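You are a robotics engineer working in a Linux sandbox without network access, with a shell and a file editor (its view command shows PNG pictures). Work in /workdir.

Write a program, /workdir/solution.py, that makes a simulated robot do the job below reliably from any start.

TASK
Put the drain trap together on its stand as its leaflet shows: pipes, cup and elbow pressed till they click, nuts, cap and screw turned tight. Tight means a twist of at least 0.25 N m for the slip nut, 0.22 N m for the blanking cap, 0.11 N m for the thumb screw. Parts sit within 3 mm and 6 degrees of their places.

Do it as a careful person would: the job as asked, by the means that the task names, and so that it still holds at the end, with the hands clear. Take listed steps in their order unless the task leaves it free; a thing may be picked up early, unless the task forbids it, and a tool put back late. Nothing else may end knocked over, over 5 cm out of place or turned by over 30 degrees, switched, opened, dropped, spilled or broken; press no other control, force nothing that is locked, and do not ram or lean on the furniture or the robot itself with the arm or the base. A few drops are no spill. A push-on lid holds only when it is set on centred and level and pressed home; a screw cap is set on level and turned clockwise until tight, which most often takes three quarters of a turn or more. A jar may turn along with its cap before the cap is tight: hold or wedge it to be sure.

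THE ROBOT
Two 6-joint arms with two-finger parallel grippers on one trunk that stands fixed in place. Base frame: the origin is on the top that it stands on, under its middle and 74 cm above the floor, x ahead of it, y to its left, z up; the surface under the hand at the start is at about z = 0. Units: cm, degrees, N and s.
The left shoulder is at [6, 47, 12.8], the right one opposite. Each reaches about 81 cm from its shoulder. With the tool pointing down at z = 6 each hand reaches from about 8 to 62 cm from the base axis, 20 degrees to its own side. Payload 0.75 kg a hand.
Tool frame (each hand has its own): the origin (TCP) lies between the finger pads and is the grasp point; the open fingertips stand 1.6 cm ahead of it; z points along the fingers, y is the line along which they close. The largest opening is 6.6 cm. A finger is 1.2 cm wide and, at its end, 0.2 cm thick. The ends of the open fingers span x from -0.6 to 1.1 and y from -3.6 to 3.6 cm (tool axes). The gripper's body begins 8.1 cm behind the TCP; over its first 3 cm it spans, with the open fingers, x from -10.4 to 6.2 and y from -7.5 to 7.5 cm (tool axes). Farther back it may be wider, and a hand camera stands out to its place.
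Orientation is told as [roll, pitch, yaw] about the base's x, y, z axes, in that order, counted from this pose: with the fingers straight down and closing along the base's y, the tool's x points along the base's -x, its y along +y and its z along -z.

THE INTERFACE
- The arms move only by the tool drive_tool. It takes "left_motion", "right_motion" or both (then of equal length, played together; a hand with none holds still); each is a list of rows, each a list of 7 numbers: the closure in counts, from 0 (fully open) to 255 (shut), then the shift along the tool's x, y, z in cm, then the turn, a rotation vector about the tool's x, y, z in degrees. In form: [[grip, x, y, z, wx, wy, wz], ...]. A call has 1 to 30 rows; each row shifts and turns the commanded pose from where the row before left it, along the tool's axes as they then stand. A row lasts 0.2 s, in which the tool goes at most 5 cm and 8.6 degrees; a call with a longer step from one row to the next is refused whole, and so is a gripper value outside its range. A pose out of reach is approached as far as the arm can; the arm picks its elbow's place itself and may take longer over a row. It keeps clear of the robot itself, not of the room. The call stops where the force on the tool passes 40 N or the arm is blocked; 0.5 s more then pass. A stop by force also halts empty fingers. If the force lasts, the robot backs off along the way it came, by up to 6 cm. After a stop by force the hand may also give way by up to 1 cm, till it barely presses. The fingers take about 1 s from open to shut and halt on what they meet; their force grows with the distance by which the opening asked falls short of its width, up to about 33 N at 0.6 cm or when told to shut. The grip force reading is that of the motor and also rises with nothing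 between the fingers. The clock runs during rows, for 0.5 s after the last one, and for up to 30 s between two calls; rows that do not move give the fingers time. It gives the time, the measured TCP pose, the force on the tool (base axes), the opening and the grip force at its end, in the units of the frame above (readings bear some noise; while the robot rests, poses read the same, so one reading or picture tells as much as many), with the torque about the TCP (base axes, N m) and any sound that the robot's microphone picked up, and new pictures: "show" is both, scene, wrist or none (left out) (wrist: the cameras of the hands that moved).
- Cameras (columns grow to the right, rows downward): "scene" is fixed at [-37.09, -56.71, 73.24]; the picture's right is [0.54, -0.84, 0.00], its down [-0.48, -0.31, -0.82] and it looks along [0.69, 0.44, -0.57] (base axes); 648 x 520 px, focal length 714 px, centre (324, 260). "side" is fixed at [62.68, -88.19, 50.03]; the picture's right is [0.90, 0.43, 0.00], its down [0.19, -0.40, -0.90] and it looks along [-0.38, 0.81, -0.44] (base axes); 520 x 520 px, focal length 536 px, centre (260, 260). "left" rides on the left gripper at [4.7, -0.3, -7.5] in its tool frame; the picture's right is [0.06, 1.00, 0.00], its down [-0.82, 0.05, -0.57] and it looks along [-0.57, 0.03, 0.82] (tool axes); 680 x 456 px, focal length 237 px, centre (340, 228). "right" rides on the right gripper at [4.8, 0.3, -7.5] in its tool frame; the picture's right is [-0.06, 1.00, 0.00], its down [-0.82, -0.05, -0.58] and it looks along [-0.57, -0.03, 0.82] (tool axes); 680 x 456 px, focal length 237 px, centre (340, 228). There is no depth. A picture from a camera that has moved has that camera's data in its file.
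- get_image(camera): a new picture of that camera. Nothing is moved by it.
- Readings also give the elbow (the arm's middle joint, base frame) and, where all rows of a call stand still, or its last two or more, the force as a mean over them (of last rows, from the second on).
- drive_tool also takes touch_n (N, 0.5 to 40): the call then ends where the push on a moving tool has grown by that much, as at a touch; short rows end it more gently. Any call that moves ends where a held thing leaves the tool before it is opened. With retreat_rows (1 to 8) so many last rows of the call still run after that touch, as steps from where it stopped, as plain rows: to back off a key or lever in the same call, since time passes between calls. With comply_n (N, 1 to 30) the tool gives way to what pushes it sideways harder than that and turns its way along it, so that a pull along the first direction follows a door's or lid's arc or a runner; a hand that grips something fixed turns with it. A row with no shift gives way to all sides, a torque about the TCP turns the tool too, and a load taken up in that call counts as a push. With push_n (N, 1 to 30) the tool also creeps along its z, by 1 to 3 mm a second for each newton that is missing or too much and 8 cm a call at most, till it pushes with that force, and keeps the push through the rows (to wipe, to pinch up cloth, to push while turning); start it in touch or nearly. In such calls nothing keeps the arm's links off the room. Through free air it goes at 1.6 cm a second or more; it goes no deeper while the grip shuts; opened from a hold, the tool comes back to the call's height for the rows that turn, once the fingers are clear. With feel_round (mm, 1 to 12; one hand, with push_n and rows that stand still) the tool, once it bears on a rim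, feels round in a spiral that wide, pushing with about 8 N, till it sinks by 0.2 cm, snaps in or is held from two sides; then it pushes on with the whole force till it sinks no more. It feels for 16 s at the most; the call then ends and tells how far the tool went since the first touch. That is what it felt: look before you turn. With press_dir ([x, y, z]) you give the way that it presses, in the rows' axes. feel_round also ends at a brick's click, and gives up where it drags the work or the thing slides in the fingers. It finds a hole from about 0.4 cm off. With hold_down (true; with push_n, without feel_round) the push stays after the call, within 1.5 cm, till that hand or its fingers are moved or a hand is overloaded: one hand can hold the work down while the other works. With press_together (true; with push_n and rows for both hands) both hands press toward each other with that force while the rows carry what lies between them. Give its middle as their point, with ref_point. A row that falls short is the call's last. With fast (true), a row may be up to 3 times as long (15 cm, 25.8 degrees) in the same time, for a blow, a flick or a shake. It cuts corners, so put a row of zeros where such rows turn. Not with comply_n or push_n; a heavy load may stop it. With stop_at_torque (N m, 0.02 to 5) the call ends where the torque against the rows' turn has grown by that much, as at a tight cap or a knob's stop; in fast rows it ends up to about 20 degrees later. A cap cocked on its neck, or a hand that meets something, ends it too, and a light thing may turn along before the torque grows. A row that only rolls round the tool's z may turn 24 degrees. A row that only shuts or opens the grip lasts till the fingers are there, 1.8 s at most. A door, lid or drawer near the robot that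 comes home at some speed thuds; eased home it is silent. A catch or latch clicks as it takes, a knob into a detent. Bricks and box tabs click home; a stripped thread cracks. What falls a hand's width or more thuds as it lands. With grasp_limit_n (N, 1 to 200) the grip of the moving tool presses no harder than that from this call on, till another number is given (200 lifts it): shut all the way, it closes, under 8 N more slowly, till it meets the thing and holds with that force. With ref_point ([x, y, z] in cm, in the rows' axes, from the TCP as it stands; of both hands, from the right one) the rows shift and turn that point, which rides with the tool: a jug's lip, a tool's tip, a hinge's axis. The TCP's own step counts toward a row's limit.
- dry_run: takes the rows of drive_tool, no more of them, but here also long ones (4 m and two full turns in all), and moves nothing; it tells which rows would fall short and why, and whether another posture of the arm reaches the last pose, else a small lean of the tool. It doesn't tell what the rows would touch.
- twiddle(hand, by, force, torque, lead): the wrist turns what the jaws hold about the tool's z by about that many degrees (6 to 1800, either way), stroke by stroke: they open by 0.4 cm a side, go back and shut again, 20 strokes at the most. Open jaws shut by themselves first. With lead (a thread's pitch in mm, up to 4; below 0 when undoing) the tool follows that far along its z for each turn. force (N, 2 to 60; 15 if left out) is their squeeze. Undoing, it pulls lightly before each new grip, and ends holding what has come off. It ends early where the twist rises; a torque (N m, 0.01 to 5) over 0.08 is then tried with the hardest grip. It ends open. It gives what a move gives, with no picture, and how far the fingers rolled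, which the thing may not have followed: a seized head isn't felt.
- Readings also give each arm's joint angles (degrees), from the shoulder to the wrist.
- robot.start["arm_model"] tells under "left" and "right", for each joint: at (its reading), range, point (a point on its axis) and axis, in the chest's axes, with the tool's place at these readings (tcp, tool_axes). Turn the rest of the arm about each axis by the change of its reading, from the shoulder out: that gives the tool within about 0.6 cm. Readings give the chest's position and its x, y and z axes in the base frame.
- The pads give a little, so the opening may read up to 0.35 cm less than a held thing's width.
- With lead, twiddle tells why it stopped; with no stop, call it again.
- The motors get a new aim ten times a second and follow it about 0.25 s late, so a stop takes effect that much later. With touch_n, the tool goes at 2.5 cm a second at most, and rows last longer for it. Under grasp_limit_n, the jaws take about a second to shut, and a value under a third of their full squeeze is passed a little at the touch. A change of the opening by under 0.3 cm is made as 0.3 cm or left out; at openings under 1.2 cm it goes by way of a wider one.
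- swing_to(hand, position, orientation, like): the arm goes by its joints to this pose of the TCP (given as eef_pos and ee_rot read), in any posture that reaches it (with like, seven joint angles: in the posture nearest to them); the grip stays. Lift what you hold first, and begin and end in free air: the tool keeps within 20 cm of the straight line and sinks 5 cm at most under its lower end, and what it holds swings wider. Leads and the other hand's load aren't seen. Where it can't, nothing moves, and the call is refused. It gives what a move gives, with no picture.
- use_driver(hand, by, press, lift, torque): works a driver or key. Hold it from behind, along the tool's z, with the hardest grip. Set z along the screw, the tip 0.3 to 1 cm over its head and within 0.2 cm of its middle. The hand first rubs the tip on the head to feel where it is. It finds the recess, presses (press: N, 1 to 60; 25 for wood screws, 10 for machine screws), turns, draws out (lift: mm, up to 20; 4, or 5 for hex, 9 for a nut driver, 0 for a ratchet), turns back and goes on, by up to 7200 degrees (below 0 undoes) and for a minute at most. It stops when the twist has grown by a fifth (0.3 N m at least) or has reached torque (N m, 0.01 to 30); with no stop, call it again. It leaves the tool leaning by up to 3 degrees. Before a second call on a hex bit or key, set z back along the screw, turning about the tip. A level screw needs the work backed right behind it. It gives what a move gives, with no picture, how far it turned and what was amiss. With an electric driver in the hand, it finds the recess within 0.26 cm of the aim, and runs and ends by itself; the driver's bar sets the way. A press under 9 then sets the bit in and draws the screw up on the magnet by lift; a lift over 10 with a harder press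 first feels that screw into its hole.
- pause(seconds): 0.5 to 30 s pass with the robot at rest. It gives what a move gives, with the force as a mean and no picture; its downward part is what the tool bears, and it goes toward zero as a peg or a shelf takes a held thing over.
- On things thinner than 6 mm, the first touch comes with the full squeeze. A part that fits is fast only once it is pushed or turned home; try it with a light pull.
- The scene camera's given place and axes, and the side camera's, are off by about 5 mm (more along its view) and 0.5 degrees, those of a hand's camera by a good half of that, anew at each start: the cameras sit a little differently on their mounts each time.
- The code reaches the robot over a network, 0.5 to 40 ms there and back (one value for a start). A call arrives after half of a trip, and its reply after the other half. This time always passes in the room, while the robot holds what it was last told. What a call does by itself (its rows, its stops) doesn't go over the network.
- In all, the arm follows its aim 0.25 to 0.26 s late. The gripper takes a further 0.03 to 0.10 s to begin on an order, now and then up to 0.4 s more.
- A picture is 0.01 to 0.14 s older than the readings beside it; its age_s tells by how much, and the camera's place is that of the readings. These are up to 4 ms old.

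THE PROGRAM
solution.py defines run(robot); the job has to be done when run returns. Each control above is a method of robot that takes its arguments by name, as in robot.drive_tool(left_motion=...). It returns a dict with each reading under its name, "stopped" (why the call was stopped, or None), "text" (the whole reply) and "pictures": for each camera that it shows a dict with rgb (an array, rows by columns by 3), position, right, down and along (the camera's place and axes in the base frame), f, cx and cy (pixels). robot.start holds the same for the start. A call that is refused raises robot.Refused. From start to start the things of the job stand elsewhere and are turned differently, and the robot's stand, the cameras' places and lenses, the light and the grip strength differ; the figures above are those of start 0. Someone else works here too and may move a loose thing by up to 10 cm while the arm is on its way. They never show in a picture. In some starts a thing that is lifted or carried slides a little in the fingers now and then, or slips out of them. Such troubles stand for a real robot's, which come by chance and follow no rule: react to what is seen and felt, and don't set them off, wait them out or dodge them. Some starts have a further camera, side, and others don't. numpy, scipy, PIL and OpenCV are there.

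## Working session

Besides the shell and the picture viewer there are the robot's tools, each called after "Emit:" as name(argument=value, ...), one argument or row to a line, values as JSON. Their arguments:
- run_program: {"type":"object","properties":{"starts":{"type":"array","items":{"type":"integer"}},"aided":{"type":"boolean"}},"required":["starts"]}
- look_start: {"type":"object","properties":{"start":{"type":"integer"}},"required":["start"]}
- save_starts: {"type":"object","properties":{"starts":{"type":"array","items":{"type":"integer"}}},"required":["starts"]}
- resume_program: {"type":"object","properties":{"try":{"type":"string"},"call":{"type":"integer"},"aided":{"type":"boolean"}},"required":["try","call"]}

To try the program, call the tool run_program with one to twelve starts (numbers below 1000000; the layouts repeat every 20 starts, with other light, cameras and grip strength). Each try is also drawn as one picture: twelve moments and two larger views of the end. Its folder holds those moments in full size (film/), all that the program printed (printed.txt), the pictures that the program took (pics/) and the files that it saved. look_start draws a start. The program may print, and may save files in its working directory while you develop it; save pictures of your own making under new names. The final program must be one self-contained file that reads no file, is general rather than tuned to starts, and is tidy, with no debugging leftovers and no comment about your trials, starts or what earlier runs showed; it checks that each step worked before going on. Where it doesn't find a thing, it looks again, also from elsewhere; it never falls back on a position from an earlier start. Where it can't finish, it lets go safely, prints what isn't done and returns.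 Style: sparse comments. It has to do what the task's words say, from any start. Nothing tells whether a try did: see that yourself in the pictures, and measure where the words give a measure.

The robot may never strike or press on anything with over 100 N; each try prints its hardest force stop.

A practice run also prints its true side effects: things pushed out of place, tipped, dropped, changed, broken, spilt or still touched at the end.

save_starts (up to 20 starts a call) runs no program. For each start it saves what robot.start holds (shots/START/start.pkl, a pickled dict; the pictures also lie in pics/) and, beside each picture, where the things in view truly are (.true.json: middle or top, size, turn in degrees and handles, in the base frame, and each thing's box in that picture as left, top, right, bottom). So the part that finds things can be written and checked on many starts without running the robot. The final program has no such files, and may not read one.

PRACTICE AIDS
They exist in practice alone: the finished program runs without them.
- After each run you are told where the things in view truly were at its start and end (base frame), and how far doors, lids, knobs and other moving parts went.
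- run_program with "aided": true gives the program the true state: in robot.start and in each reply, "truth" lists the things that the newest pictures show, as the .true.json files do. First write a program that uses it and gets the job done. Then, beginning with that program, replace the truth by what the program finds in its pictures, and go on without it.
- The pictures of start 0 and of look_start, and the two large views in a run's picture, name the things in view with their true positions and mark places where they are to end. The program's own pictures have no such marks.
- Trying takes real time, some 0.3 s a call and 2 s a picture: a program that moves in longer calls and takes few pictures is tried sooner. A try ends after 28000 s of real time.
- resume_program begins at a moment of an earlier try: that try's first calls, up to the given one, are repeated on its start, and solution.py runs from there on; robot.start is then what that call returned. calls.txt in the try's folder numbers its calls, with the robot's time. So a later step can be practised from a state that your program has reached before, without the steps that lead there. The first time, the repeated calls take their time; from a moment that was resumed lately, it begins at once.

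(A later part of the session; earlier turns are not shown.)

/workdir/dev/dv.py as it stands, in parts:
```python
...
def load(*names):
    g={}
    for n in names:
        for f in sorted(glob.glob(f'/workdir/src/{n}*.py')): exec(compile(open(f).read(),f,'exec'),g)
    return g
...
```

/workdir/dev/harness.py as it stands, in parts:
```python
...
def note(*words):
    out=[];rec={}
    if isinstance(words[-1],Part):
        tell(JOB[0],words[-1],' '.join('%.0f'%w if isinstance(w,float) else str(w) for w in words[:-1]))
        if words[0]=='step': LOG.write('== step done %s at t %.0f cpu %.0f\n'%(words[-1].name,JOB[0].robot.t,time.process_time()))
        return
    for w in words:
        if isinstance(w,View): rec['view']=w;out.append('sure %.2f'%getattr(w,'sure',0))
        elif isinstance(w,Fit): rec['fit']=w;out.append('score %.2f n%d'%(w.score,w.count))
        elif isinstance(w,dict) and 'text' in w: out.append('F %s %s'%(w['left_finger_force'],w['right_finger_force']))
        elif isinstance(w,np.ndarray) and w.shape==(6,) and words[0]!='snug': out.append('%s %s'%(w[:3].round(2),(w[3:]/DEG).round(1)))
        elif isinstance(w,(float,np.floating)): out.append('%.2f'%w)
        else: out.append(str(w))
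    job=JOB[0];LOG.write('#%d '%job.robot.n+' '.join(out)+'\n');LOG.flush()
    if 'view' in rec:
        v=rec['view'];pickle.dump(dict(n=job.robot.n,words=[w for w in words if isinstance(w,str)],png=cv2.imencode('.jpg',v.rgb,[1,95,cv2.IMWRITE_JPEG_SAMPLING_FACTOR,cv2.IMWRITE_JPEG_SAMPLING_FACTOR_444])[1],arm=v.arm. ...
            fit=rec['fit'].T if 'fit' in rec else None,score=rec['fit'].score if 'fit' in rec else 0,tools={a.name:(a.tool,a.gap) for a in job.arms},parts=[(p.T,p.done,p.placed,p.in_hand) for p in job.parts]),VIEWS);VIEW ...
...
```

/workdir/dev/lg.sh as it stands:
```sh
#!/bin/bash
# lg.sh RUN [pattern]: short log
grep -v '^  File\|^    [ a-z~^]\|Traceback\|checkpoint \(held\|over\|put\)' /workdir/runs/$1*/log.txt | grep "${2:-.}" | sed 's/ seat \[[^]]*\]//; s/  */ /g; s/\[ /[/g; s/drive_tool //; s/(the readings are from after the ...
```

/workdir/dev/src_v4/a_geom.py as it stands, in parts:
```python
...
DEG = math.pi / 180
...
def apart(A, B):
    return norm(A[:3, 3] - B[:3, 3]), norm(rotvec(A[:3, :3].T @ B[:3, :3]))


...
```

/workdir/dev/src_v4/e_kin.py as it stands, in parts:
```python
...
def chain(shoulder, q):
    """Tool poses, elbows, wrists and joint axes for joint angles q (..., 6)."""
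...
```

```bash
cd /workdir; cat src/j_plan.py; cat dev/x11.py dev/x10.py dev/mk.sh; cat runs/034_start7/printed.txt | tail -30
```

```text
# ---------------------------------------------------------------- choosing grips

HAND_OVER, RELAY = 2.0, 3.5
SPREAD_OPEN = 1.5


def rate(cell, arm, tools, width, solids, worth=None, graze=0.0):
    """What tool poses cost for nearness to the joints' limits and to obstacles."""
    joints = arm.inverse(tools)
    room = np.minimum(arm.room(joints), joints[:, 4] - 0.25)
    cost = np.full(len(tools), np.inf)
    stretch = np.maximum(np.linalg.norm(tools[:, :3, 3] - WRIST * tools[:, :3, 2] - arm.state[6:9], axis=1) - 57, 0)
    use = (room > 0) & (True if worth is None else worth)
    for w in np.unique(width[use]):
        k = np.flatnonzero(use & (width == w))
        free = cell.free(arm, joints[k], solids, min(w, OPEN), False) + graze
        cost[k] = np.where(free > 0, 0.6 * np.exp(-free / 0.25) + 0.8 * np.exp(-room[k] / (8 * DEG)) + (stretch[k] / 2.2) ** 2, np.inf)
    return cost


class Grips:
    """The ways to hold one part: tool poses in its frame, and what each costs from there to its seat."""

    def __init__(self, cell, part):
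        self.cell, self.part = cell, part
        G = np.array([F @ pose((0, 0, 0.5 * abs(math.sin(tilt)) * bool(part.sink)), DOWN @ turns(1, tilt)) @ pose((0.11 * (0.1 - depth) - 0.12, 0, -depth))
                      for F, _, depth in part.holds for tilt in part.tilts])
        width = np.repeat([w for _, w, _ in part.holds], len(part.tilts))
        balls = np.array([[apply(T @ pose((0, 0, -back)), hand_balls(w + 0.5)[0]) for back in np.arange(6) * 0.6] for T, w in zip(G, width)])
        fits = clearance(part.solids(np.eye(4)), balls, hand_balls(0)[1]).min(1) > -0.02
        self.G, self.width = G[fits], width[fits]
        self.shallow = np.repeat([2 * max(depth - part.holds[0][2], 0) for _, _, depth in part.holds], len(part.tilts))[fits]
        self.spun = np.array([pose(R=turns(2, a)) for a in part.spins])
        self.outlook = {arm: self.seat_costs(arm, self.G, self.width).min(1) + self.shallow for arm in cell.arms}
        self.fitter = min(cell.arms, key=lambda arm: self.outlook[arm].min())
        self.relay = RELAY + self.outlook[self.fitter].min()
        for _ in range(0 if part.sink else 2):
            self.outlook = {arm: np.minimum(self.outlook[arm], self.via(self.outlook[cell.other(arm)], self.outlook[arm])) for arm in cell.arms}

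    def seat_costs(self, arm, G, width):
        """For each grip and spin, the cost of taking the part down onto its seat."""
        part, solids = self.part, self.cell.obstacles(but=[self.part])
        tools = (shifted(part.seat, (part.start + 0.25) * EZ) @ self.spun @ G[:, None]).reshape(-1, 4, 4)
        width, tilt = np.repeat(width, len(self.spun)), np.arccos(np.clip(-tools[:, 2, 2], -1, 1))
        cost = np.where(tilt < part.lean, 3.4 * tilt + 2.5 * (tilt / part.lean) ** 2, np.inf)
        if part.kind == "push":
            cost += np.linalg.norm(spread_over(tools, 0.8 * EZ[None])[:, 0, :2] - part.seat[:2, 3], axis=1) ** 2
        if part.slender and part.torque:
            cost += 0.25 * (arm.inverse(tools)[:, 5] - LIMITS[5, 0])
        for share, T, lenient in ((1, tools, 5 * DEG), (0.5, shifted(tools, (part.lift - part.start) * EZ), 8 * DEG)):
            for k in np.flatnonzero(np.isfinite(cost)):
                leaned = arm.leaned(T[k])
                T[k], cost[k] = leaned, cost[k] + (apart(leaned, T[k])[1] / lenient) ** 2 * (1 if part.slender and part.torque else 3)
            cost += share * rate(self.cell, arm, T, width + 0.8, solids, cost < 14)
        return cost.reshape(len(G), -1)

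    def meeting(self, G, width, among=slice(None)):
        """For a hand that holds the part by G, the cost of the other hand's coming to each grip and spin."""
        solids = hand_solids(G, width) + hand_solids(G, min(width + 1, OPEN))[-2:]
        grips, widths = self.G[among], self.width[among]
        cost = np.empty((len(grips), len(self.spun)))
        for w in np.unique(widths):
            centres, radii = hand_balls(min(w + SPREAD_OPEN, OPEN))
            tools = (self.spun @ grips[widths == w][:, None]).reshape(-1, 4, 4)
            free = clearance(solids, spread_over(tools, centres), radii, 1.5).reshape(-1, len(self.spun))
            cost[widths == w] = np.where(free > 0.25, HAND_OVER + 1.5 * np.exp(-free / 0.5), np.inf)
        return cost

    def via(self, onward, beaten):
        """For each grip, the cost of passing the part on to the other hand and of what that has left to do."""
        best = np.argsort(onward)[:6]
        return self.shallow + [(self.meeting(G, width, best).min(1) + onward[best]).min() if onward.min() + HAND_OVER < rival else np.inf
                               for G, width, rival in zip(self.G, self.width, beaten)]

    def pick(self, arms, shun=()):
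        """The best arm, grip and opening for taking the part from where it lies."""
        part, best = self.part, (np.inf,)
        grips = (self.spun @ self.G[:, None]).reshape(-1, 4, 4)
        tools, width = part.T @ grips, np.repeat(self.width, len(self.spun))
        lean, slant = np.arccos(np.clip(-tools[:, 2, 2], -1, 1)), np.abs(tools[:, 2, 1])
        solids = self.cell.obstacles(but=[part])
        for arm in arms:
            onward = np.minimum(np.repeat(self.outlook[arm], len(self.spun)), self.relay + 0.5 if part.T[2, 2] > 0.5 and len(arms) > 1 else 30)
            for spare, graze, penalty in ((SPREAD_OPEN, 0, 0), (0.8, 0, 0.8), (0.6, 0.3, 8)):
                cost = rate(self.cell, arm, tools, width + spare, solids, (lean < 62 * DEG) & (slant < 0.62) & (onward + penalty < best[0]), graze)
                cost += 0.5 * rate(self.cell, arm, tools @ pose((0, 0, -5)), width + spare, solids, np.isfinite(cost))
                cost += 0.5 * rate(self.cell, arm, tools, width - 0.3, solids, np.isfinite(cost), graze)
                cost += onward + penalty + 0.7 * lean ** 2 + 1.5 * slant
                for hand, T in shun:
                    cost += 2.0 * (hand is arm) * np.exp(-np.linalg.norm(tools[:, :3, :3] - T[:3, :3], axis=(1, 2)) ** 2 / 0.3)
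                k = int(np.argmin(cost))
                if cost[k] < best[0]:
                    best = cost[k], arm, grips[k], width[k], min(width[k] + spare, OPEN)
        if not np.isfinite(best[0]):
            raise Trouble("no grip reaches the " + part.name)
        return best[1:]

    def exchange(self, giver):
        """Where the giver is to hold the part, and the grip by which the other hand takes it."""
        cell, taker, held = self.cell, self.cell.other(giver), inv(self.part.in_hand)
        cost = self.meeting(held, giver.gap + 0.15) + np.minimum(self.outlook[taker], 30)[:, None]
        count = 2000
        places = np.tile(np.eye(4), (count, 1, 1))
        places[:, :3, :3] = turns(2, cell.rng.uniform(-4, 4, count)) @ turns(1, np.arccos(cell.rng.uniform(0, 1, count))) @ turns(2, cell.rng.uniform(-4, 4, count)) @ DOWN
        middle = (giver.state[7] + taker.state[7]) / 2
        places[:, :3, 3] = cell.rng.uniform((-15, middle - 12, 7), (12, middle + 12, 18), (count, 3))
        solids, best = cell.obstacles(but=[self.part]), (np.inf,)
        giving = rate(self.cell, giver, places, np.full(count, giver.gap), solids) + 0.12 * places[:, 2, 3]
        giving += 0.5 * rate(self.cell, giver, places @ pose((0, 0, -6)), np.full(count, giver.gap + 1), solids, np.isfinite(giving))
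        giving[clearance(solids, spread_over(places @ self.part.in_hand, self.part.skin[::3]), far=3.0) < 2.5] = np.inf
        cost += cell.rng.uniform(0, 0.3, cost.shape)
        for tried, k in enumerate(np.argsort(cost, axis=None)[:150]):
            i, j = np.unravel_index(k, cost.shape)
            if cost[i, j] + giving.min() + 0.05 * tried >= best[0]:
                break
            G, width = self.spun[j] @ self.G[i], np.full(count, self.width[i] + SPREAD_OPEN)
            tools = places @ self.part.in_hand @ G
            total = cost[i, j] + giving + rate(self.cell, taker, tools, width, solids, np.isfinite(giving))
            total += 0.5 * rate(self.cell, taker, tools @ pose((0, 0, -6)), width, solids, np.isfinite(total))
            for n in np.argsort(total)[:4]:
                if total[n] < best[0] and cell.free(taker, taker.inverse(tools[n][None] @ pose((0, 0, -6))), cell.arm_solids(giver, giver.inverse(places[n])))[0] > 1:
                    best = total[n], places[n], G, self.width[i]
        note("exchange", best[0], tried)
        if not np.isfinite(best[0]):
            raise Trouble("the %s cannot be passed to the other hand" % self.part.name)
        return best[1:]

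    def free_spot(self, arm, taker=None):
        """The tool pose in which this hand can set the held part down on free, level ground, and how the part will lie."""
        cell, part, count = self.cell, self.part, 3000
        flat = [R for R in postures(part) if wobble(part, pose((10, 20, resting(part, R, (10, 20))), R)) < 0.1 and R[2, 2] > -0.7]
        rests = np.tile(np.eye(4), (count, 1, 1))
        rests[:, :3, :3] = turns(2, cell.rng.uniform(-4, 4, count)) @ np.array(flat)[cell.rng.integers(len(flat), size=count)] @ self.spun[
            cell.rng.integers(len(self.spun), size=count), :3, :3]
        rests[:, :2, 3] = xy = cell.rng.uniform((-18, -25), (16, 25), (count, 2))
        around = ground(xy[:, None] + (part.size + 0.7) * np.array([(1, 1), (1, -1), (-1, 1), (-1, -1)]))
        places, lean, way = rests.copy(), cell.rng.choice([0, 0, 12, 25], count) * DEG, turns(2, cell.rng.uniform(-4, 4, count))
        places[:, :3, :3] = way @ turns(1, lean) @ np.swapaxes(way, 1, 2) @ rests[:, :3, :3]
        for T in (rests, places):
            T[:, 2, 3] = around[:, 0] - (T[:, 2, :3] @ part.skin.T).min(1)
        solids, tools = cell.obstacles(but=[part]), places @ inv(part.in_hand)
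        drop = np.maximum(around[:, 0] - spread_over(tools, hand_balls(arm.gap + 1.3)[0])[:, :, 2].min(1), 0)
        tools = shifted(tools, drop[:, None] * EZ)
        room = clearance([solid for solid in solids if solid[0] not in (BOARD, TABLE)], spread_over(places, part.skin[::2]), far=3.0)
        width, level = np.full(count, arm.gap + 1.3), np.ptp(around, axis=1) == 0
        cost = rate(cell, arm, shifted(tools, 0.3 * EZ), width, solids, level & (room > 1.2) & (drop < 1.5) & (tools[:, 2, 2] < -0.3))
        cost += rate(cell, arm, shifted(tools, 3 * EZ), width, solids, np.isfinite(cost)) + 3 * drop + 8 * lean + 2 * np.maximum(tools[:, 2, 2] + 0.7, 0)
        cost += 0.3 * (3 - room) + 0.7 * (around[:, 0] == 0) + (rests[:, 2, 2] < 0.9) * (part.half < 2.5) + 0.02 * np.abs(xy[:, 1])
        if taker:
            cost += (np.maximum(np.linalg.norm(xy - taker.state[6:8], axis=1) - 53.5, 0) / 1.7) ** 2
        if not np.isfinite(cost.min()):
            raise Trouble("there is no free spot for the " + part.name)
        return tools[np.argmin(cost)], rests[np.argmin(cost)]

_steps=Job.steps
Job.steps=lambda self:[(s,p) for s,p in _steps(self) if self.parts.index(p) in(1,8,10,11,12,13)]
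CAP[0]=1150

@guarded
def run(robot):
    job=begin(robot,Job,None)
    try:
        job.find_stand();job.work()
    except Trouble as t: print('STOPPED',t);note('STOPPED',str(t))
    job.stand_clear();note('END t',job.robot.t)
    if job.robot.truth: job.robot.get_image(camera='scene');[tell(job,p,'END') for p in job.parts]

@guarded
def run(robot):
    job=begin(robot,Job,None)
    try:
        job.find_stand();job.work()
    except Trouble as t: print('STOPPED',t);note('STOPPED',str(t))
    job.stand_clear();note('END t',job.robot.t)
    if job.robot.truth: job.robot.get_image(camera='scene');[tell(job,p,'END') for p in job.parts]
#!/bin/bash
# mk.sh NAME [run tag]
cd /workdir; { cat src/[a-y]_*.py dev/harness.py; if [ -n "$2" ]; then echo "RESUME=('$2','$3')"; else echo "RESUME=None"; fi; cat dev/$1.py; } > solution.py; python3 -c "compile(open('solution.py').read(),'s','exec')"
if [ -n "$2" ]; then grep "checkpoint $3 " runs/$2/log.txt; fi
Trouble: the thumb screw does not come down tight.
TIMEOUT; open: ['branch washer', 'short pipe', 'blanking cap', 'pipe seal', 'pipe seal', 'slip nut', 'slip nut', 'outlet elbow', 'thumb screw', 'strainer dome']
```

```bash
cd /workdir; for s in 0 1 2 3 4 5 6 7 8 9 10 11; do echo "--- $s"; dev/lg.sh 034_start$s/ 'heard\|TRUE \(!\|step\|put\)\|TROUBLE [a-z]\|pressed\|started\|stroke' 140 | grep -v '^#[0-9]* TRUE TROUBLE' | awk '/stroke/{n++; if(n>2) next} {print}' | grep -A2 -B2 'pop' | head -24; done
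```

```text
--- 0
--- 1
--- 2
--- 3
--- 4
--- 5
--- 6
--- 7
--- 8
--- 9
--- 10
--- 11grep: /workdir/runs/034_start0/*/log.txt: No such file or directory
grep: /workdir/runs/034_start1/*/log.txt: No such file or directory
grep: /workdir/runs/034_start2/*/log.txt: No such file or directory
grep: /workdir/runs/034_start3/*/log.txt: No such file or directory
grep: /workdir/runs/034_start4/*/log.txt: No such file or directory
grep: /workdir/runs/034_start5/*/log.txt: No such file or directory
grep: /workdir/runs/034_start6/*/log.txt: No such file or directory
grep: /workdir/runs/034_start7/*/log.txt: No such file or directory
grep: /workdir/runs/034_start8/*/log.txt: No such file or directory
grep: /workdir/runs/034_start9/*/log.txt: No such file or directory
grep: /workdir/runs/034_start10/*/log.txt: No such file or directory
grep: /workdir/runs/034_start11/*/log.txt: No such file or directory
```

```bash
cd /workdir; sed -i 's#/workdir/runs/$1\*/log.txt#/workdir/runs/$1/log.txt#' dev/lg.sh; for s in 0 1 2 3 4 5 6 7 8 9 10 11; do echo "--- $s"; dev/lg.sh 034_start$s 'heard\|TRUE \(!\|step\|put\)\|TROUBLE [a-z]\|pressed\|started\|stroke' 130 | grep -v '^#[0-9]* TRUE TROUBLE' | grep -A1 -B1 'pop' | head -14; done
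```

```text
--- 0
#182 TRUE !down waste cup [0. 1. 18.] tilt 0 yaw 92.00 believed [-0.1 1.21 17.95] tilt 5
 #185 t349 : heard: pop
#186 TRUE put waste cup [0. 1. 18.] tilt 1 yaw 92.00 believed [-0. 1.13 18.13] tilt 1
--
#276 TRUE step waste gasket [0.1 1.1 20.2] tilt 1 yaw -16.00 believed [0.09 1. 20.15] tilt 0
 #326 t552 : heard: pop
 #327 t556 {'push_n': 8, 'feel_round': 3}: the right tool went since the first touch: [-0.12, -0.02, 0.07] | heard: snap | stopped
--
#335 TRUE step waste flange [0. 1.1 19.8] tilt 0 yaw -140.00 believed [0.08 1.07 19.6 ] tilt 1
 #350 t596 {'push_n': 28}: heard: pop, pop
#350 pressed 28 {} 22.20 [3.39 5.59 24.94]
--
 #370 t618 : heard: snap
 #371 t620 : heard: pop
--- 1
#172 TRUE step waste cup [-0.1 1. 18. ] tilt 0 yaw -14.00 believed [0. 1.07 18.07] tilt 0
 #174 t329 : heard: pop
#221 TRUE !down waste gasket [0.1 1.1 20.5] tilt 5 yaw -108.00 believed [0.16 1.18 20.57] tilt 1
--
#276 pressed 8 {'feel_round': 3} 0.59 [2.96 -3.08 12.2 ]
 #281 t514 : heard: pop
 #286 t531 : heard: thud
--
#305 TRUE step waste cup [-0.1 1.1 18. ] tilt 0 yaw -12.00 believed [0. 1.07 18.07] tilt 0
 #421 t766 : heard: pop
#424 TRUE !down waste flange [0. 0.7 20. ] tilt 3 yaw 147.00 believed [0.12 0.82 19.82] tilt 0
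--
#486 TRUE !touch thumb screw [-0.2 0.8 21.1] tilt 2 yaw -174.00 believed [0.13 1.14 21.01] tilt 0
 #487 t879 : heard: pop
--- 2
#225 TRUE step waste gasket [0. 1. 20.1] tilt 0 yaw -78.00 believed [-0.02 1.07 20.15] tilt 0
 #268 t470 {'push_n': 8, 'feel_round': 3}: the right tool went since the first touch: [0.0, 0.06, -0.65] | heard: pop | stopped in
#268 pressed 8 {'feel_round': 3} -0.16 [3.53 5.63 8.66]
--
#275 TRUE step waste flange [0. 1.1 19.8] tilt 0 yaw -36.00 believed [0.03 1.14 19.83] tilt 1
 #289 t497 {'push_n': 28}: heard: pop, pop
#289 pressed 28 {} 22.20 [4.38 8.6 18.09]
--- 3
#271 TRUE step waste cup [0. 1.1 18. ] tilt 0 yaw 45.00 believed [0. 1.07 18.07] tilt 0
 #456 t825 : heard: pop
 #457 t826 : heard: snap
--
#496 TRUE step waste cup [0.1 1.1 18. ] tilt 0 yaw 45.00 believed [0. 1.07 18.07] tilt 0
 #509 t900 : heard: pop, pop
 #510 t901 : heard: snap, snap
--
#575 TRUE step waste cup [0.1 1.1 18. ] tilt 0 yaw 45.00 believed [0. 1.07 18.07] tilt 0
 #592 t1002 : heard: pop
 #660 t1087 {'push_n': 28}: heard: snap
#660 pressed 28 {} 21.50 [4.65 8.99 17.25]
 #663 t1091 : heard: pop
#663 TRUE step waste cup [0.1 1. 18. ] tilt 0 yaw 46.00 believed [0. 1.07 18.07] tilt 0
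--- 4
#272 pressed 8 {'feel_round': 3} 0.62 [4.32 4.9 11.73]
 #273 t454 : heard: pop
 #274 t456 : heard: snap
--
#298 pressed 28 {} 22.04 [5.64 9.29 20.84]
 #301 t508 : heard: pop
#301 TRUE step waste cup [0. 1.1 18. ] tilt 0 yaw -96.00 believed [0. 1.07 18.07] tilt 0
--
#313 pressed 28 {} 21.83 [6.1 9.02 19.63]
 #316 t528 : heard: pop
#316 TRUE step waste cup [0. 1.1 18. ] tilt 0 yaw -95.00 believed [0. 1.07 18.07] tilt 0
--
#334 TRUE step waste cup [0. 1.1 18. ] tilt 0 yaw -95.00 believed [0. 1.07 18.07] tilt 0
 #363 t592 : heard: pop
--- 5
#234 TRUE !down waste gasket [0. 1.1 20.2] tilt 2 yaw 27.00 believed [0.02 1.16 20.17] tilt 0
 #235 t394 : heard: pop
 #237 t397 : heard: snap
--
#254 TRUE step waste cup [0. 1. 18.1] tilt 0 yaw 150.00 believed [0. 1.07 18.07] tilt 0
 #393 t684 : heard: pop
#395 TRUE !down waste flange [0. 1.1 19.9] tilt 2 yaw -173.00 believed [0.03 1.08 19.65] tilt 0
--
#399 TRUE step waste flange [0. 1.1 19.8] tilt 0 yaw -173.00 believed [0.06 1.09 19.76] tilt 2
 #412 t711 {'push_n': 28}: heard: pop
#412 pressed 28 {} 22.34 [2.8 -6.05 23.85]
 #413 t712 : heard: snap
 #415 t714 : heard: pop
#415 TRUE step waste cup [-0.3 1.6 18.3] tilt 5 yaw 150.00 believed [0. 1.07 18.07] tilt 0
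--- 6
#211 TRUE step waste cup [0. 1. 18.] tilt 0 yaw 45.00 believed [0. 1.07 18.07] tilt 0
 #213 t420 : heard: pop
#242 pressed 28 {} 11.61 [5.15 -8.46 2.1 ]
--- 7
#332 TRUE !touch thumb screw [0.2 1.1 21.2] tilt 1 yaw -72.00 believed [0.1 1.13 20.93] tilt 0
 #334 t592 : heard: pop
#334 started 313.70 0.58 0.12 [8.09 12.6 5.09] 0.03
--
#471 stroke 254.89 0.31 [0.1 0.27 -3.1 ] 0.05
 #500 t886 {'push_n': 28}: heard: pop
#500 pressed 28 {} 22.12 [4.81 8.97 17.74]
--- 8
#347 TRUE step waste gasket [-0.1 0.9 20.2] tilt 2 yaw -125.00 believed [-0.02 1.01 20.15] tilt 0
 #378 t731 {'push_n': 8, 'feel_round': 3}: the right tool went since the first touch: [-0.03, 0.07, -0.71] | heard: pop | stopped 
#378 pressed 8 {'feel_round': 3} -0.34 [1.7 2.72 9.84]
--
#385 TRUE step waste flange [0. 1. 19.8] tilt 0 yaw 103.00 believed [-0. 1.07 19.45] tilt 1
 #399 t763 {'push_n': 28}: heard: pop, pop
#399 pressed 28 {} 22.25 [4.68 7.47 19.65]
--- 9
#313 TRUE !down waste gasket [0.2 1.1 20.3] tilt 4 yaw -122.00 believed [0.13 1.09 20.25] tilt 0
 #315 t575 : heard: pop
#317 TRUE put waste gasket [0.2 1. 20.4] tilt 3 yaw -123.00 believed [0.28 1.12 20.46] tilt 5
--
#402 pressed 8 {'feel_round': 3} 0.48 [0.39 1.48 11.4 ]
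 #404 t719 {'push_n': 8, 'feel_round': 3}: the right tool went since the first touch: [0.86, -0.54, 0.17] | heard: pop
#404 pressed 8 {'feel_round': 3} 0.55 [-2.42 -0.61 13.16]
--
#461 pressed 8 {'feel_round': 3} 0.48 [0.75 3.2 10.46]
 #462 t811 : heard: pop
 #463 t814 {'push_n': 8, 'feel_round': 3}: the right tool went since the first touch: [0.0, -0.21, -0.01] | heard: snap | stopped 
--
#469 TRUE step waste flange [0.1 1.1 19.8] tilt 0 yaw 0.00 believed [-0. 0.98 19.57] tilt 2
 #484 t835 {'push_n': 28}: heard: pop, pop
--- 10
#441 TRUE !touch thumb screw [-0.1 0.8 20.9] tilt 2 yaw 17.00 believed [-0.11 1.21 20.68] tilt 0
 #442 t818 : heard: pop
#443 started 309.45 0.33 0.24 [6.38 -10.42 3.41] 0.01
--
#574 stroke 255.15 0.23 [3.15 -4.95 1.42] 0.01
 #600 t1111 {'push_n': 28}: heard: pop
#600 pressed 28 {} 22.10 [4.81 -7.69 19.08]
--- 11
#459 TRUE !touch thumb screw [-0.1 0.9 20.7] tilt 0 yaw -126.00 believed [-0.01 1.14 20.48] tilt 0
 #460 t843 : heard: pop, pop
#461 started 309.09 0.13 0.04 [-3.56 -8.08 -2.52] 0.04
--
#620 pressed 28 {} 22.12 [3.49 5.83 20.37]
 #623 t1152 : heard: pop
#623 TRUE step waste cup [-0.2 1. 18.3] tilt 1 yaw -64.00 believed [0. 1.07 18.07] tilt 0
```

```bash
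cd /workdir; cat > dev/mv.py <<'E'
import sys,pickle,os,numpy as np
os.environ['START']='7'
src=''.join(open('/workdir/src/'+f).read() for f in sorted(os.listdir('/workdir/src')) if f[0] in 'abcdefg')
exec(src)
np.set_printoptions(precision=2,suppress=True,linewidth=200)
def moves(run):
    f=open('/workdir/runs/%s/moves.pkl'%run,'rb');out=[]
    while True:
        try: out.append(pickle.load(f))
        except Exception: return out
if __name__=='__main__':
    run,a,b=sys.argv[1],int(sys.argv[2]),int(sys.argv[3])
    for e in moves(run):
        if a<=e['n']+1<=b:
            sh=np.array([6,47 if e['arm']=='left' else -47,12.8])
            A,B=chain(sh,e['q0'])[0],chain(sh,e['q1'])[0]
            print(e['n']+1,e['arm'],'t%.0f-%.0f'%(e['t0'],e['t1']),A[:3,3],'->',B[:3,3],'turn %.0f'%(apart(A,B)[1]/DEG),'F',e['force'],'M',e['torque'],e['o'],e['stopped'] or '')
E
dev/lg.sh 034_start1 | awk '/^#16[3-9]|^ #16[3-9]|^#17[0-6]|^ #17[0-6]/' ; python3 dev/mv.py 034_start1 165 176; sed -n 165,176p runs/034_start1/calls.txt | cut -c1-200; echo; dev/lg.sh 034_start6 | awk '/^#20[3-9]|^ #20[3-9]|^#21[0-6]|^ #21[0-6]/' ; python3 dev/mv.py 034_start6 205 216
```

```text
#163 down 1.12 [-0.02 0.09 1.11] [7.7 12.22 4.43]
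#164 down 0.60 [-0.01 0.08 1.07] [6.41 11.61 6.23]
 #165 t312 {'push_n': 12, 'feel_round': 3}: the right tool went since the first touch: [-0.03, 0.01, 0.01] | stopped in row 12 (right hand): it sank and bears again, or is held from two side
#165 pressed 12 {'feel_round': 3} 0.20 [2.4 5.05 9.77]
 #166 t315 {'push_n': 16}: 
#166 pressed 16 {} 0.10 [2.59 3.51 15.15]
 #167 t316 {'push_n': 19}: heard: snap
#167 pressed 19 {} -0.06 [2.08 2.97 19.79]
#168 TRUE !down waste cup [0. 1. 18.] tilt 1 yaw -14.00 believed [0.04 1.3 18.01] tilt 6
#172 spy right waste cup sure 0.58 score 0.48 n267 9.92 [-0.04 0.03 0.04] 0.52
#172 TRUE put waste cup [-0.1 1. 18. ] tilt 0 yaw -14.00 believed [-0.04 1.1 18.11] tilt 1
#172 TRUE step waste cup [-0.1 1. 18. ] tilt 0 yaw -14.00 believed [0. 1.07 18.07] tilt 0
 #174 t329 : heard: pop
171 right t319-321 [32.3  -4.75 20.1 ] -> [32.1  -5.   21.98] turn 3 F [-6.5 -9.9 -5.3] M [0.11, -0.13, -0.01] {} 
174 right t322-332 [32.17 -4.9  22.38] -> [ 30.85 -38.15  25.68] turn 179 F [4.9 2.5 3.6] M [-0.12, 0.17, 0.04] {} 
176 left t332-334 [31.07 37.85 26.39] -> [30.14 16.76  8.83] turn 32 F [-4.7  6.   0. ] M [0.17, 0.14, -0.07] {} 
165 312.4 s drive_tool
166 314.6 s drive_tool
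167 316.1 s drive_tool
168 316.1 s get_image
169 316.8 s drive_tool
170 319.2 s drive_tool
171 321.1 s drive_tool
172 321.1 s get_image
173 322.2 s swing_to
174 328.8 s drive_tool
175 331.5 s drive_tool
176 334.4 s drive_tool

#203 down 0.60 [0.12 -0.08 0.49] [7.55 -12.39 4.36]
 #204 t405 {'push_n': 16}: 
#204 pressed 16 {} 0.15 [5.43 -8.98 12.38]
 #205 t407 {'push_n': 19}: 
#205 pressed 19 {} 0.12 [4.55 -7.26 19.85]
 #206 t408 {'push_n': 22}: heard: snap
#206 pressed 22 {} 0.01 [4.36 -9.08 23.62]
#207 TRUE !down waste cup [0. 1. 18.] tilt 1 yaw 45.00 believed [0.11 0.97 18.08] tilt 5
#211 spy left waste cup sure 0.56 score 0.48 n264 6.42 [0.01 -0.01 0.07] 0.25
#211 TRUE put waste cup [0. 1. 18.] tilt 0 yaw 45.00 believed [0.01 1.06 18.14] tilt 0
#211 TRUE step waste cup [0. 1. 18.] tilt 0 yaw 45.00 believed [0. 1.07 18.07] tilt 0
 #213 t420 : heard: pop
#216 watch left waste gasket sure 0.65 score 0.09 n165 [1.13 -0.71 -0.03] [-0.1 1.2 0. ]
#216 confirm -7.94 -3.77
#216 TRUE TROUBLE the waste gasket does not lie as it did waste gasket unknown [-3.6 20.2 2. ] 
210 left t410-412 [32.38  6.59 17.7 ] -> [32.24  6.9  20.03] turn 4 F [-7.3  9.6 -4.4] M [-0.15, -0.16, 0.03] {} 
213 left t413-420 [32.4   6.64 20.77] -> [32.23 24.3  10.55] turn 104 F [ 2.8  4.8 27. ] M [0.1, 0.02, 0.05] {} 
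214 left t420-421 [32.23 24.3  10.55] -> [31.55 24.35  9.63] turn 2 F [ 2.3  7.3 27.6] M [0.29, -0.08, -0.03] {} 
215 left t421-422 [31.55 24.35  9.63] -> [31.31 24.17  8.98] turn 1 F [ 0.   8.4 14.9] M [0.04, -0.39, 0.01] {} 
```

```bash
cd /workdir; for s in 0 1 2 3 4 5 6 7; do echo "--- $s"; dev/lg.sh 033_start$s 'heard\|step done\|TROUBLE [a-z]' 110 | grep -v '^#[0-9]* TRUE TROUBLE' | sed 's/the \(left\|right\) tool went.*|/../' | tail -n +6 | tr '\n' ';' | sed 's/== step done //g; s/ cpu [0-9]*//g; s/heard: //g' | cut -c1-900; echo; done; ls -la --time-style=full-iso runs/033_start0/ runs/034_start7 | cut -c30-; tail -1 runs/033_start0/calls.txt
```

```text
--- 0
 #613 t1093 : thud;

--- 1

--- 2

--- 3

--- 4
 #417 t597 : snap; #425 t605 : pop; #426 t608 {'push_n': 30}: snap; #652 t992 {'push_n': 30}: snap; #783 t1226 {'push_n': 16, 'feel_round': 3}: .. ;

--- 5
 #866 t1361 : snap; #867 t1363 : pop; #869 t1364 swing_to : pop, snap; #957 t1513 {'push_n': 8, 'feel_round': 3}: .. ;

--- 6
 #973 t1687 : pop; #985 t1706 {'push_n': 30}: snap; #1037 t1797 {'push_n': 30}: snap; #1044 t1802 : pop;

--- 7
 #812 t1358 {'push_n': 30}: snap; #819 t1366 : pop | stopped in row 10 (right hand): the held thing left the tool; #836 t1384 {'push_n': 30}: snap; #982 t1600 : thud;



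 4096 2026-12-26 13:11:52.218239863 +0000 .
 4096 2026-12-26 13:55:00.090319877 +0000 ..
31081 1970-01-01 00:00:00.000000000 +0000 calls.txt
14114 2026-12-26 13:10:25.031577099 +0000 ck_end.pkl
13594 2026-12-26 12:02:54.788411848 +0000 ck_held0.pkl
13760 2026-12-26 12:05:29.378653758 +0000 ck_held1.pkl
13920 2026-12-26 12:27:06.814156834 +0000 ck_held2.pkl
14079 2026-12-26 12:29:56.433321401 +0000 ck_held3.pkl
14119 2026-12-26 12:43:49.341401708 +0000 ck_held4.pkl
13572 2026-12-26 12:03:39.534113322 +0000 ck_step0.pkl
13738 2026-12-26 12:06:24.558118424 +0000 ck_step1.pkl
13898 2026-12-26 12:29:10.110134626 +0000 ck_step2.pkl
14057 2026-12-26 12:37:22.762175878 +0000 ck_step3.pkl
 4096 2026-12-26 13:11:52.106239860 +0000 film
07099 1970-01-01 00:00:00.000000000 +0000 film.png
58381 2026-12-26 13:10:26.374237209 +0000 log.txt
93724 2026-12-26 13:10:25.028388262 +0000 moves.pkl
36864 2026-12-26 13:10:26.359397411 +0000 pics
  492 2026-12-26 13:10:17.934236948 +0000 printed.txt
08716 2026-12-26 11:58:13.899614341 +0000 solution.py
87527 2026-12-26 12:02:54.787035240 +0000 start.pkl
31245 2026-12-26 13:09:08.866234813 +0000 views.pkl



 4096 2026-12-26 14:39:00.694401522 +0000 .
 4096 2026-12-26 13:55:00.090319877 +0000 ..
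14930 1970-01-01 00:00:00.000000000 +0000 calls.txt
 4096 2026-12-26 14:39:00.342401511 +0000 film
78411 1970-01-01 00:00:00.000000000 +0000 film.png
22945 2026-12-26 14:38:04.222399776 +0000 log.txt
16187 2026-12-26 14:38:06.194399837 +0000 moves.pkl
12288 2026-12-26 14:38:04.049528219 +0000 pics
  212 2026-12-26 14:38:07.574399879 +0000 printed.txt
19144 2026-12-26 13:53:35.638767086 +0000 solution.py
81454 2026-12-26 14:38:04.218399776 +0000 views.pkl
1330 2384.4 s get_imagegrep: /workdir/runs/033_start2/log.txt: No such file or directory
grep: /workdir/runs/033_start3/log.txt: No such file or directory
```

```bash
cd /workdir; for s in 1 2 7 8 10 11; do echo "--- $s"; dev/lg.sh 034_start$s 'TRUE.*\(waste cup\|long pipe\) \[' 120 | sed 's/believed.*//; s/TRUE //' | tr '\n' ';' | cut -c1-900; echo; done; cat src/d_hand.py src/e_kin.py
```

```text
--- 1
#71 found long pipe 51 long pipe [21.5 14.4 1.5] tilt 90 yaw -93.00 ;#71 found waste cup 42 waste cup [21.1 32.4 2.4] tilt 72 yaw -110.00 ;#93 held long pipe [-8.7 6.7 11.1] tilt 40 yaw 37.00 ;#115 !down long pipe [0. 1. 13.] tilt 0 yaw 178.00 ;#119 put long pipe [0. 1. 13.] tilt 0 yaw 178.00 ;#119 step long pipe [0. 1. 13.] tilt 0 yaw 178.00 ;#147 held waste cup [-2.9 16.4 7.8] tilt 36 yaw 99.00 ;#168 !down waste cup [0. 1. 18.] tilt 1 yaw -14.00 ;#172 put waste cup [-0.1 1. 18. ] tilt 0 yaw -14.00 ;#172 step waste cup [-0.1 1. 18. ] tilt 0 yaw -14.00 ;#243 step waste cup [0. 1. 18.] tilt 0 yaw -14.00 ;#305 step waste cup [-0.1 1.1 18. ] tilt 0 yaw -12.00 ;#445 step waste cup [-0.1 1.1 18. ] tilt 0 yaw -10.00 ;

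--- 2
#75 found long pipe 54 long pipe [19.6 15.4 2.1] tilt 102 yaw 0.00 ;#75 found waste cup 78 waste cup [5.4 21.5 3. ] tilt 0 yaw 167.00 ;#99 held long pipe [10.2 12. 10.1] tilt 70 yaw 88.00 ;#115 !down long pipe [0. 1. 13.] tilt 0 yaw 29.00 ;#119 put long pipe [0. 1. 13.] tilt 0 yaw 29.00 ;#119 step long pipe [0. 1. 13.] tilt 0 yaw 29.00 ;#146 held waste cup [-12.7 -2.5 6.4] tilt 0 yaw -179.00 ;#171 !down waste cup [0. 1. 18.] tilt 0 yaw 122.00 ;#175 put waste cup [0. 1. 18.] tilt 0 yaw 122.00 ;#175 step waste cup [0. 1. 18.] tilt 0 yaw 122.00 ;#292 step waste cup [0. 0.9 18.2] tilt 1 yaw 122.00 ;#309 step waste cup [0. 1.2 18.2] tilt 1 yaw 122.00 ;

--- 7
#69 found long pipe 40 long pipe [21. 11.9 2.4] tilt 93 yaw -180.00 ;#69 found waste cup 80 waste cup [15.8 24.8 3. ] tilt 0 yaw -54.00 ;#94 held long pipe [10.1 5.6 13.3] tilt 71 yaw 28.00 ;#112 !down long pipe [0. 1. 13.] tilt 0 yaw 38.00 ;#116 put long pipe [0. 1. 13.] tilt 0 yaw 38.00 ;#116 step long pipe [0. 1. 13.] tilt 0 yaw 38.00 ;#147 held waste cup [-12.3 8. 6.1] tilt 1 yaw -178.00 ;#166 !down waste cup [0. 1. 18.] tilt 1 yaw 19.00 ;#170 put waste cup [0. 1. 18.] tilt 0 yaw 19.00 ;#170 step waste cup [0. 1. 18.] tilt 0 yaw 19.00 ;#503 step waste cup [0.1 1.3 18.3] tilt 1 yaw -168.00 ;#519 step waste cup [0.1 1.2 18.2] tilt 0 yaw -168.00 ;

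--- 8
#86 found long pipe 50 long pipe [11.4 5.2 2.4] tilt 90 yaw -157.00 ;#86 found waste cup 88 waste cup [15. 41.2 2.1] tilt 0 yaw 145.00 ;#180 found long pipe 55 long pipe [11.4 5.2 2.4] tilt 90 yaw -157.00 ;#180 found waste cup 86 waste cup [15. 41.2 2.1] tilt 0 yaw 145.00 ;#207 held long pipe [6.6 1. 11.5] tilt 59 yaw 62.00 ;#241 !down long pipe [0. 1. 13.] tilt 0 yaw 16.00 ;#245 put long pipe [0. 1. 13.] tilt 0 yaw 16.00 ;#245 step long pipe [0. 1. 13.] tilt 0 yaw 16.00 ;#274 held waste cup [-12.7 6.5 6.2] tilt 1 yaw -14.00 ;#294 !down waste cup [0. 1. 18.] tilt 0 yaw -52.00 ;#298 put waste cup [0. 1. 18.] tilt 0 yaw -52.00 ;#298 step waste cup [0. 1. 18.] tilt 0 yaw -52.00 ;#402 step waste cup [0. 1. 18.2] tilt 0 yaw -51.00 ;#419 step waste cup [0. 1. 18.] tilt 0 yaw -51.00 ;

--- 10
#79 found long pipe 57 long pipe [8.6 4.3 2.4] tilt 90 yaw 153.00 ;#79 found waste cup 76 waste cup [13.4 36.5 2.3] tilt 71 yaw -175.00 ;#121 held long pipe [10.6 -8.3 11.3] tilt 87 yaw -7.00 ;#136 !down long pipe [0. 1. 13.] tilt 0 yaw 0.00 ;#140 put long pipe [0. 1. 13.] tilt 0 yaw 0.00 ;#140 step long pipe [0. 1. 13.] tilt 0 yaw 0.00 ;#230 found waste cup 64 waste cup [13.4 36.5 2.3] tilt 71 yaw -175.00 ;#273 held waste cup [10.1 -2.1 11.2] tilt 85 yaw -27.00 ;#290 !down waste cup [-0.1 1. 18.2] tilt 5 yaw 167.00 ;#294 put waste cup [0.1 1. 18.2] tilt 0 yaw 163.00 ;#307 step waste cup [0. 1. 18.] tilt 0 yaw 164.00 ;#603 step waste cup [0. 1. 18.2] tilt 0 yaw 64.00 ;#618 step waste cup [0. 1. 18.2] tilt 1 yaw 64.00 ;

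--- 11
#77 found long pipe 57 long pipe [20.7 6.3 1.6] tilt 90 yaw -7.00 ;#77 found waste cup 75 waste cup [16.5 22.9 3. ] tilt 0 yaw 95.00 ;#104 held long pipe [11.4 5.2 11.4] tilt 51 yaw 37.00 ;#123 !down long pipe [0.1 1. 13. ] tilt 1 yaw 143.00 ;#127 put long pipe [0. 1. 13.] tilt 0 yaw 143.00 ;#127 step long pipe [0. 1. 13.] tilt 0 yaw 143.00 ;#141 held waste cup [16.4 23. 7. ] tilt 1 yaw 95.00 ;#164 !down waste cup [0. 1. 18.] tilt 0 yaw 93.00 ;#168 put waste cup [0. 1. 18.] tilt 0 yaw 93.00 ;#168 step waste cup [0. 1. 18.] tilt 0 yaw 93.00 ;#623 step waste cup [-0.2 1. 18.3] tilt 1 yaw -64.00 ;



# ---------------------------------------------------------------- the hand

# Points of one finger in tool axes, with y counted outward from its gripping face.
FINGER_EDGES = np.array([[(0.67, 0, 1.555), (0.0, 0, 1.535)], [(-0.18, 0.017, 1.26), (-2.37, 0.63, -4.77)],
                         [(0.96, -0.03, 1.49), (1.81, 1.84, -2.73)]])
FINGER_HULL = np.array([(0.85, 0, 1.58), (-0.15, 0, 1.55), (-2.7, 0.7, -5.7), (2.25, 2.4, -4.0), (1.95, 0.55, -3.85),
                        (2.55, 0.6, -5.9), (2.5, 7, -4.8), (-2.7, 7, -6.5)])


def finger_points(points, gap, side):
    return (points + [0, gap / 2, 0]) * [1, side, 1]


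def finger_edges(view, T):
    X, tangent = [], []
    for side in (-1, 1):
        for (a, b), n in zip(finger_points(FINGER_EDGES, view.gap, side), (10, 40, 30)):
            X.append(np.linspace(a, b, n))
            tangent.append(np.tile(unit(b - a), (n, 1)))
    X = np.concatenate(X)
    return apply(T, X), np.concatenate(tangent) @ T[:3, :3].T, np.ones(len(X))


def hand_view(picture, mount, tool, gap):
    view = View(picture, mount)
    for side in (-1, 1):
        hull = cv2.convexHull(np.rint(view.project(finger_points(FINGER_HULL, gap, side))[0]).astype(np.int32))
        cv2.fillConvexPoly(view.free, hull, 0)
        cv2.polylines(view.free, [hull], True, 0, 5)
    view.T = tool @ mount
    return view


# Sections of a finger: z, least and most x, least and most y.
SECTIONS = np.array([(1.56, -0.2, 0.85, 0, 0.2), (0.8, -0.45, 1.05, 0.03, 0.55), (0, -0.65, 1.25, 0.1, 0.85), (-1, -1, 1.45, 0.2, 1.3),
                     (-2, -1.4, 1.65, 0.3, 1.75), (-3.2, -1.8, 2.0, 0.4, 2.25), (-4.7, -2.4, 2.55, 0.55, 2.6), (-6.6, -2.4, 2.4, 0.55, 2.6)])
FINGER = np.array([(x, y, s[0]) for s in SECTIONS for x, y in ((s[1], s[3]), (s[2], s[3]), (s[1], s[4]), (s[2], s[4]),
                                                               ((s[1] + s[2]) / 2, s[4]))])
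FINGER_SOLIDS = {side: Hull(FINGER * [1, side, 1]) for side in (-1, 1)}
BODY_SOLIDS = [Box((-2.3, -7.6, -10.6), (2.3, 7.6, -7.6)), Box((-3.6, -2.6, -22), (2.6, 2.6, -10.6)), Box((2.3, -0.8, -9.3), (6.3, 0.8, -7.2)),
               Box((-12.3, -2.3, -15), (-3.6, 2.3, -9.9))]
BODY_BALLS = np.array([(x, y, -9.1, 2.0) for x in (-0.7, 0.7) for y in (-6.2, -4, -2, 0, 2, 4, 6.2)] + [
    (-9.2, 0, -12.4, 3.7), (-4.5, 0, -12.5, 2.4), (5.2, 0, -8.2, 1.3), (3.3, 0, -8.5, 1.1), (-0.7, 0, -12.5, 3.3), (0, 0, -16.5, 3.6),
    (0, 0, -20, 4.2)])


def hand_balls(gap):
    """Centres and radii, with a margin, of balls that cover the hand."""
    margin = 0.08 + 0.06 * (1.56 - FINGER[:, 2])
    return (np.vstack([finger_points(FINGER, gap, -1), finger_points(FINGER, gap, 1), BODY_BALLS[:, :3]]),
            np.r_[margin, margin, BODY_BALLS[:, 3] + 0.5])


def hand_solids(T, gap):
    return place(BODY_SOLIDS, T) + [(solid, T @ pose((0, side * gap / 2, 0))) for side, solid in FINGER_SOLIDS.items()]


# ---------------------------------------------------------------- arm kinematics

UPPER, FORE, WRIST = np.array([5.955, 0, 30.0]), 30.0, 19.98
LIMITS = np.array([(-75, 75), (-100, 68), (20, 138), (-170, 170), (-102, 123), (-171, 171)]) * DEG
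DOWN = np.diag([-1.0, 1.0, -1.0])


def turns(axis, a):
    """Rotation matrices about one coordinate axis for an array of angles."""
    a = np.asarray(a, float)
    R = np.zeros(a.shape + (3, 3))
    i, j = (axis + 1) % 3, (axis + 2) % 3
    R[..., axis, axis] = 1
    R[..., i, i] = R[..., j, j] = np.cos(a)
    R[..., j, i] = np.sin(a)
    R[..., i, j] = -R[..., j, i]
    return R


def chain(shoulder, q):
    """Tool poses, elbows, wrists and joint axes for joint angles q (..., 6)."""
    q = np.asarray(q, float)
    pan = turns(2, q[..., 0])
    fore = pan @ turns(1, q[..., 1] + q[..., 2])
    rolled = fore @ turns(2, q[..., 3])
    R = rolled @ turns(1, q[..., 4]) @ turns(2, q[..., 5])
    elbow = shoulder + pan @ turns(1, q[..., 1]) @ UPPER
    wrist = elbow + FORE * fore[..., 2]
    T = np.zeros(q.shape[:-1] + (4, 4))
    T[..., :3, :3], T[..., :3, 3], T[..., 3, 3] = R, wrist + WRIST * R[..., 2], 1
    axes = np.stack([pan[..., 2], pan[..., 1], pan[..., 1], fore[..., 2], rolled[..., 1], R[..., 2]], -2)
    return T, elbow, wrist, axes


def jacobian(shoulder, q):
    T, elbow, wrist, axes = chain(shoulder, q)
    levers = T[:3, 3] - np.array([shoulder, shoulder, elbow, wrist, wrist, wrist])
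    return np.c_[np.cross(axes, levers), axes].T


def solve(shoulder, T, flip=False):
    """Joint angles for tool poses T (..., 4, 4); beyond reach the elbow comes out under its limit."""
    w = T[..., :3, 3] - WRIST * T[..., :3, 2] - shoulder
    r, upper, lean = np.hypot(w[..., 0], w[..., 1]), norm(UPPER), math.atan2(UPPER[0], UPPER[2])
    bend = np.arccos(np.clip((r * r + w[..., 2] ** 2 - upper ** 2 - FORE ** 2) / (2 * upper * FORE), -1, 1))
    q0 = np.arctan2(w[..., 1], w[..., 0])
    q1 = np.arctan2(r, w[..., 2]) - np.arctan2(FORE * np.sin(bend), upper + FORE * np.cos(bend)) - lean
    R = np.swapaxes(turns(2, q0) @ turns(1, q1 + bend + lean), -1, -2) @ T[..., :3, :3]
    s = -1 if flip else 1
    return np.stack([q0, q1, bend + lean, np.arctan2(s * R[..., 1, 2], s * R[..., 0, 2]),
                     s * np.arccos(np.clip(R[..., 2, 2], -1, 1)), np.arctan2(s * R[..., 2, 1], -s * R[..., 2, 0])], -1)
```

```bash
cd /workdir; cat > /tmp/a.py <<'E'
import sys; sys.path.insert(0,'/workdir/dev')
from mv import *
for run,a,b in (('034_start1',163,175),('034_start6',202,214),('034_start0',178,188)):
    print(run)
    for e in moves(run):
        if a<=e['n']+1<=b:
            sh=np.array([6,47 if e['arm']=='left' else -47,12.8])
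            z=lambda q:chain(sh,q)[0][:3,3]
            print(e['n']+1,'q0',z(e['q0']),'aim0',z(e['aim0']),'goal',z(e['path'][-1]),'aim1',z(e['aim1']),'q1',z(e['q1']),'lag',((e['aim1']-e['q1'])/DEG).round(1),e['adrift'],'q2 %.0f'%(e['q1'][2]/DEG))
E
python3 /tmp/a.py
```

```text
034_start1
163 q0 [32.47 -4.69 21.78] aim0 [32.21 -4.99 24.08] goal [32.49 -4.71 21.26] aim1 [32.32 -5.03 23.52] q1 [32.48 -4.63 21.26] lag [-0.1 -2.6  0.   0.1 -0.1  0.2] False q2 48
164 q0 [32.48 -4.63 21.26] aim0 [32.32 -5.03 23.52] goal [32.49 -4.71 20.75] aim1 [32.44 -5.07 23.01] q1 [32.48 -4.65 21.22] lag [-0.1 -2.3  0.5 -0.3 -0.3 -0.1] False q2 49
171 q0 [32.3  -4.75 20.1 ] aim0 [32.38 -4.67 20.24] goal [32.06 -5.14 24.28] aim1 [32.14 -5.05 23.84] q1 [32.1  -5.   21.98] lag [-0.  -1.2 -1.5 -0.1  0.5 -0. ] True q2 54
174 q0 [32.17 -4.9  22.38] aim0 [32.14 -5.05 23.84] goal [ 30.79 -38.    25.96] aim1 [ 30.56 -38.21  26.28] q1 [ 30.85 -38.15  25.68] lag [ 0.1 -1.4  0.1 -0.  -0.2  0.6] False q2 103
034_start6
202 q0 [32.43  6.26 21.43] aim0 [32.47  6.27 22.28] goal [32.44  6.22 20.88] aim1 [32.32  6.45 22.85] q1 [32.52  6.16 20.75] lag [-0.1 -2.7  0.4  0.1 -0.5 -0.3] False q2 51
203 q0 [32.52  6.16 20.75] aim0 [32.32  6.45 22.85] goal [32.44  6.23 20.33] aim1 [32.31  6.42 22.31] q1 [32.56  6.14 20.22] lag [-0.1 -2.8  0.6  0.1 -0.6 -0.2] False q2 52
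210 q0 [32.38  6.59 17.7 ] aim0 [32.45  6.29 19.8 ] goal [32.28  6.77 22.77] aim1 [32.3   6.65 22.36] q1 [32.24  6.9  20.03] lag [-0.1 -1.5 -2.2 -0.1  0.4 -0.1] True q2 55
213 q0 [32.4   6.64 20.77] aim0 [32.3   6.65 22.36] goal [31.42 24.08  9.39] aim1 [31.38 24.3   8.8 ] q1 [32.23 24.3  10.55] lag [-0.4  1.9  1.3 -1.  -0.6  0.2] False q2 111
214 q0 [32.23 24.3  10.55] aim0 [31.38 24.3   8.8 ] goal [31.42 24.08  9.39] aim1 [30.52 23.97  7.9 ] q1 [31.55 24.35  9.63] lag [-1.   2.3  0.8 -1.3 -0.4 -0. ] False q2 112
034_start0
185 q0 [27.55 -5.33 18.01] aim0 [27.59 -5.22 19.86] goal [27.54 -5.59 22.97] aim1 [27.67 -5.53 22.57] q1 [27.54 -5.64 20.26] lag [-0.1 -1.3 -2.4  0.2  1.   0.2] True q2 61
188 q0 [27.58 -5.49 21.09] aim0 [27.67 -5.53 22.57] goal [27.84 -6.11 23.49] aim1 [27.72 -6.3  24.21] q1 [28.04 -5.96 22.22] lag [ 0.3 -2.5  0.1 -0.3 -0.1 -0.2] False q2 64
```

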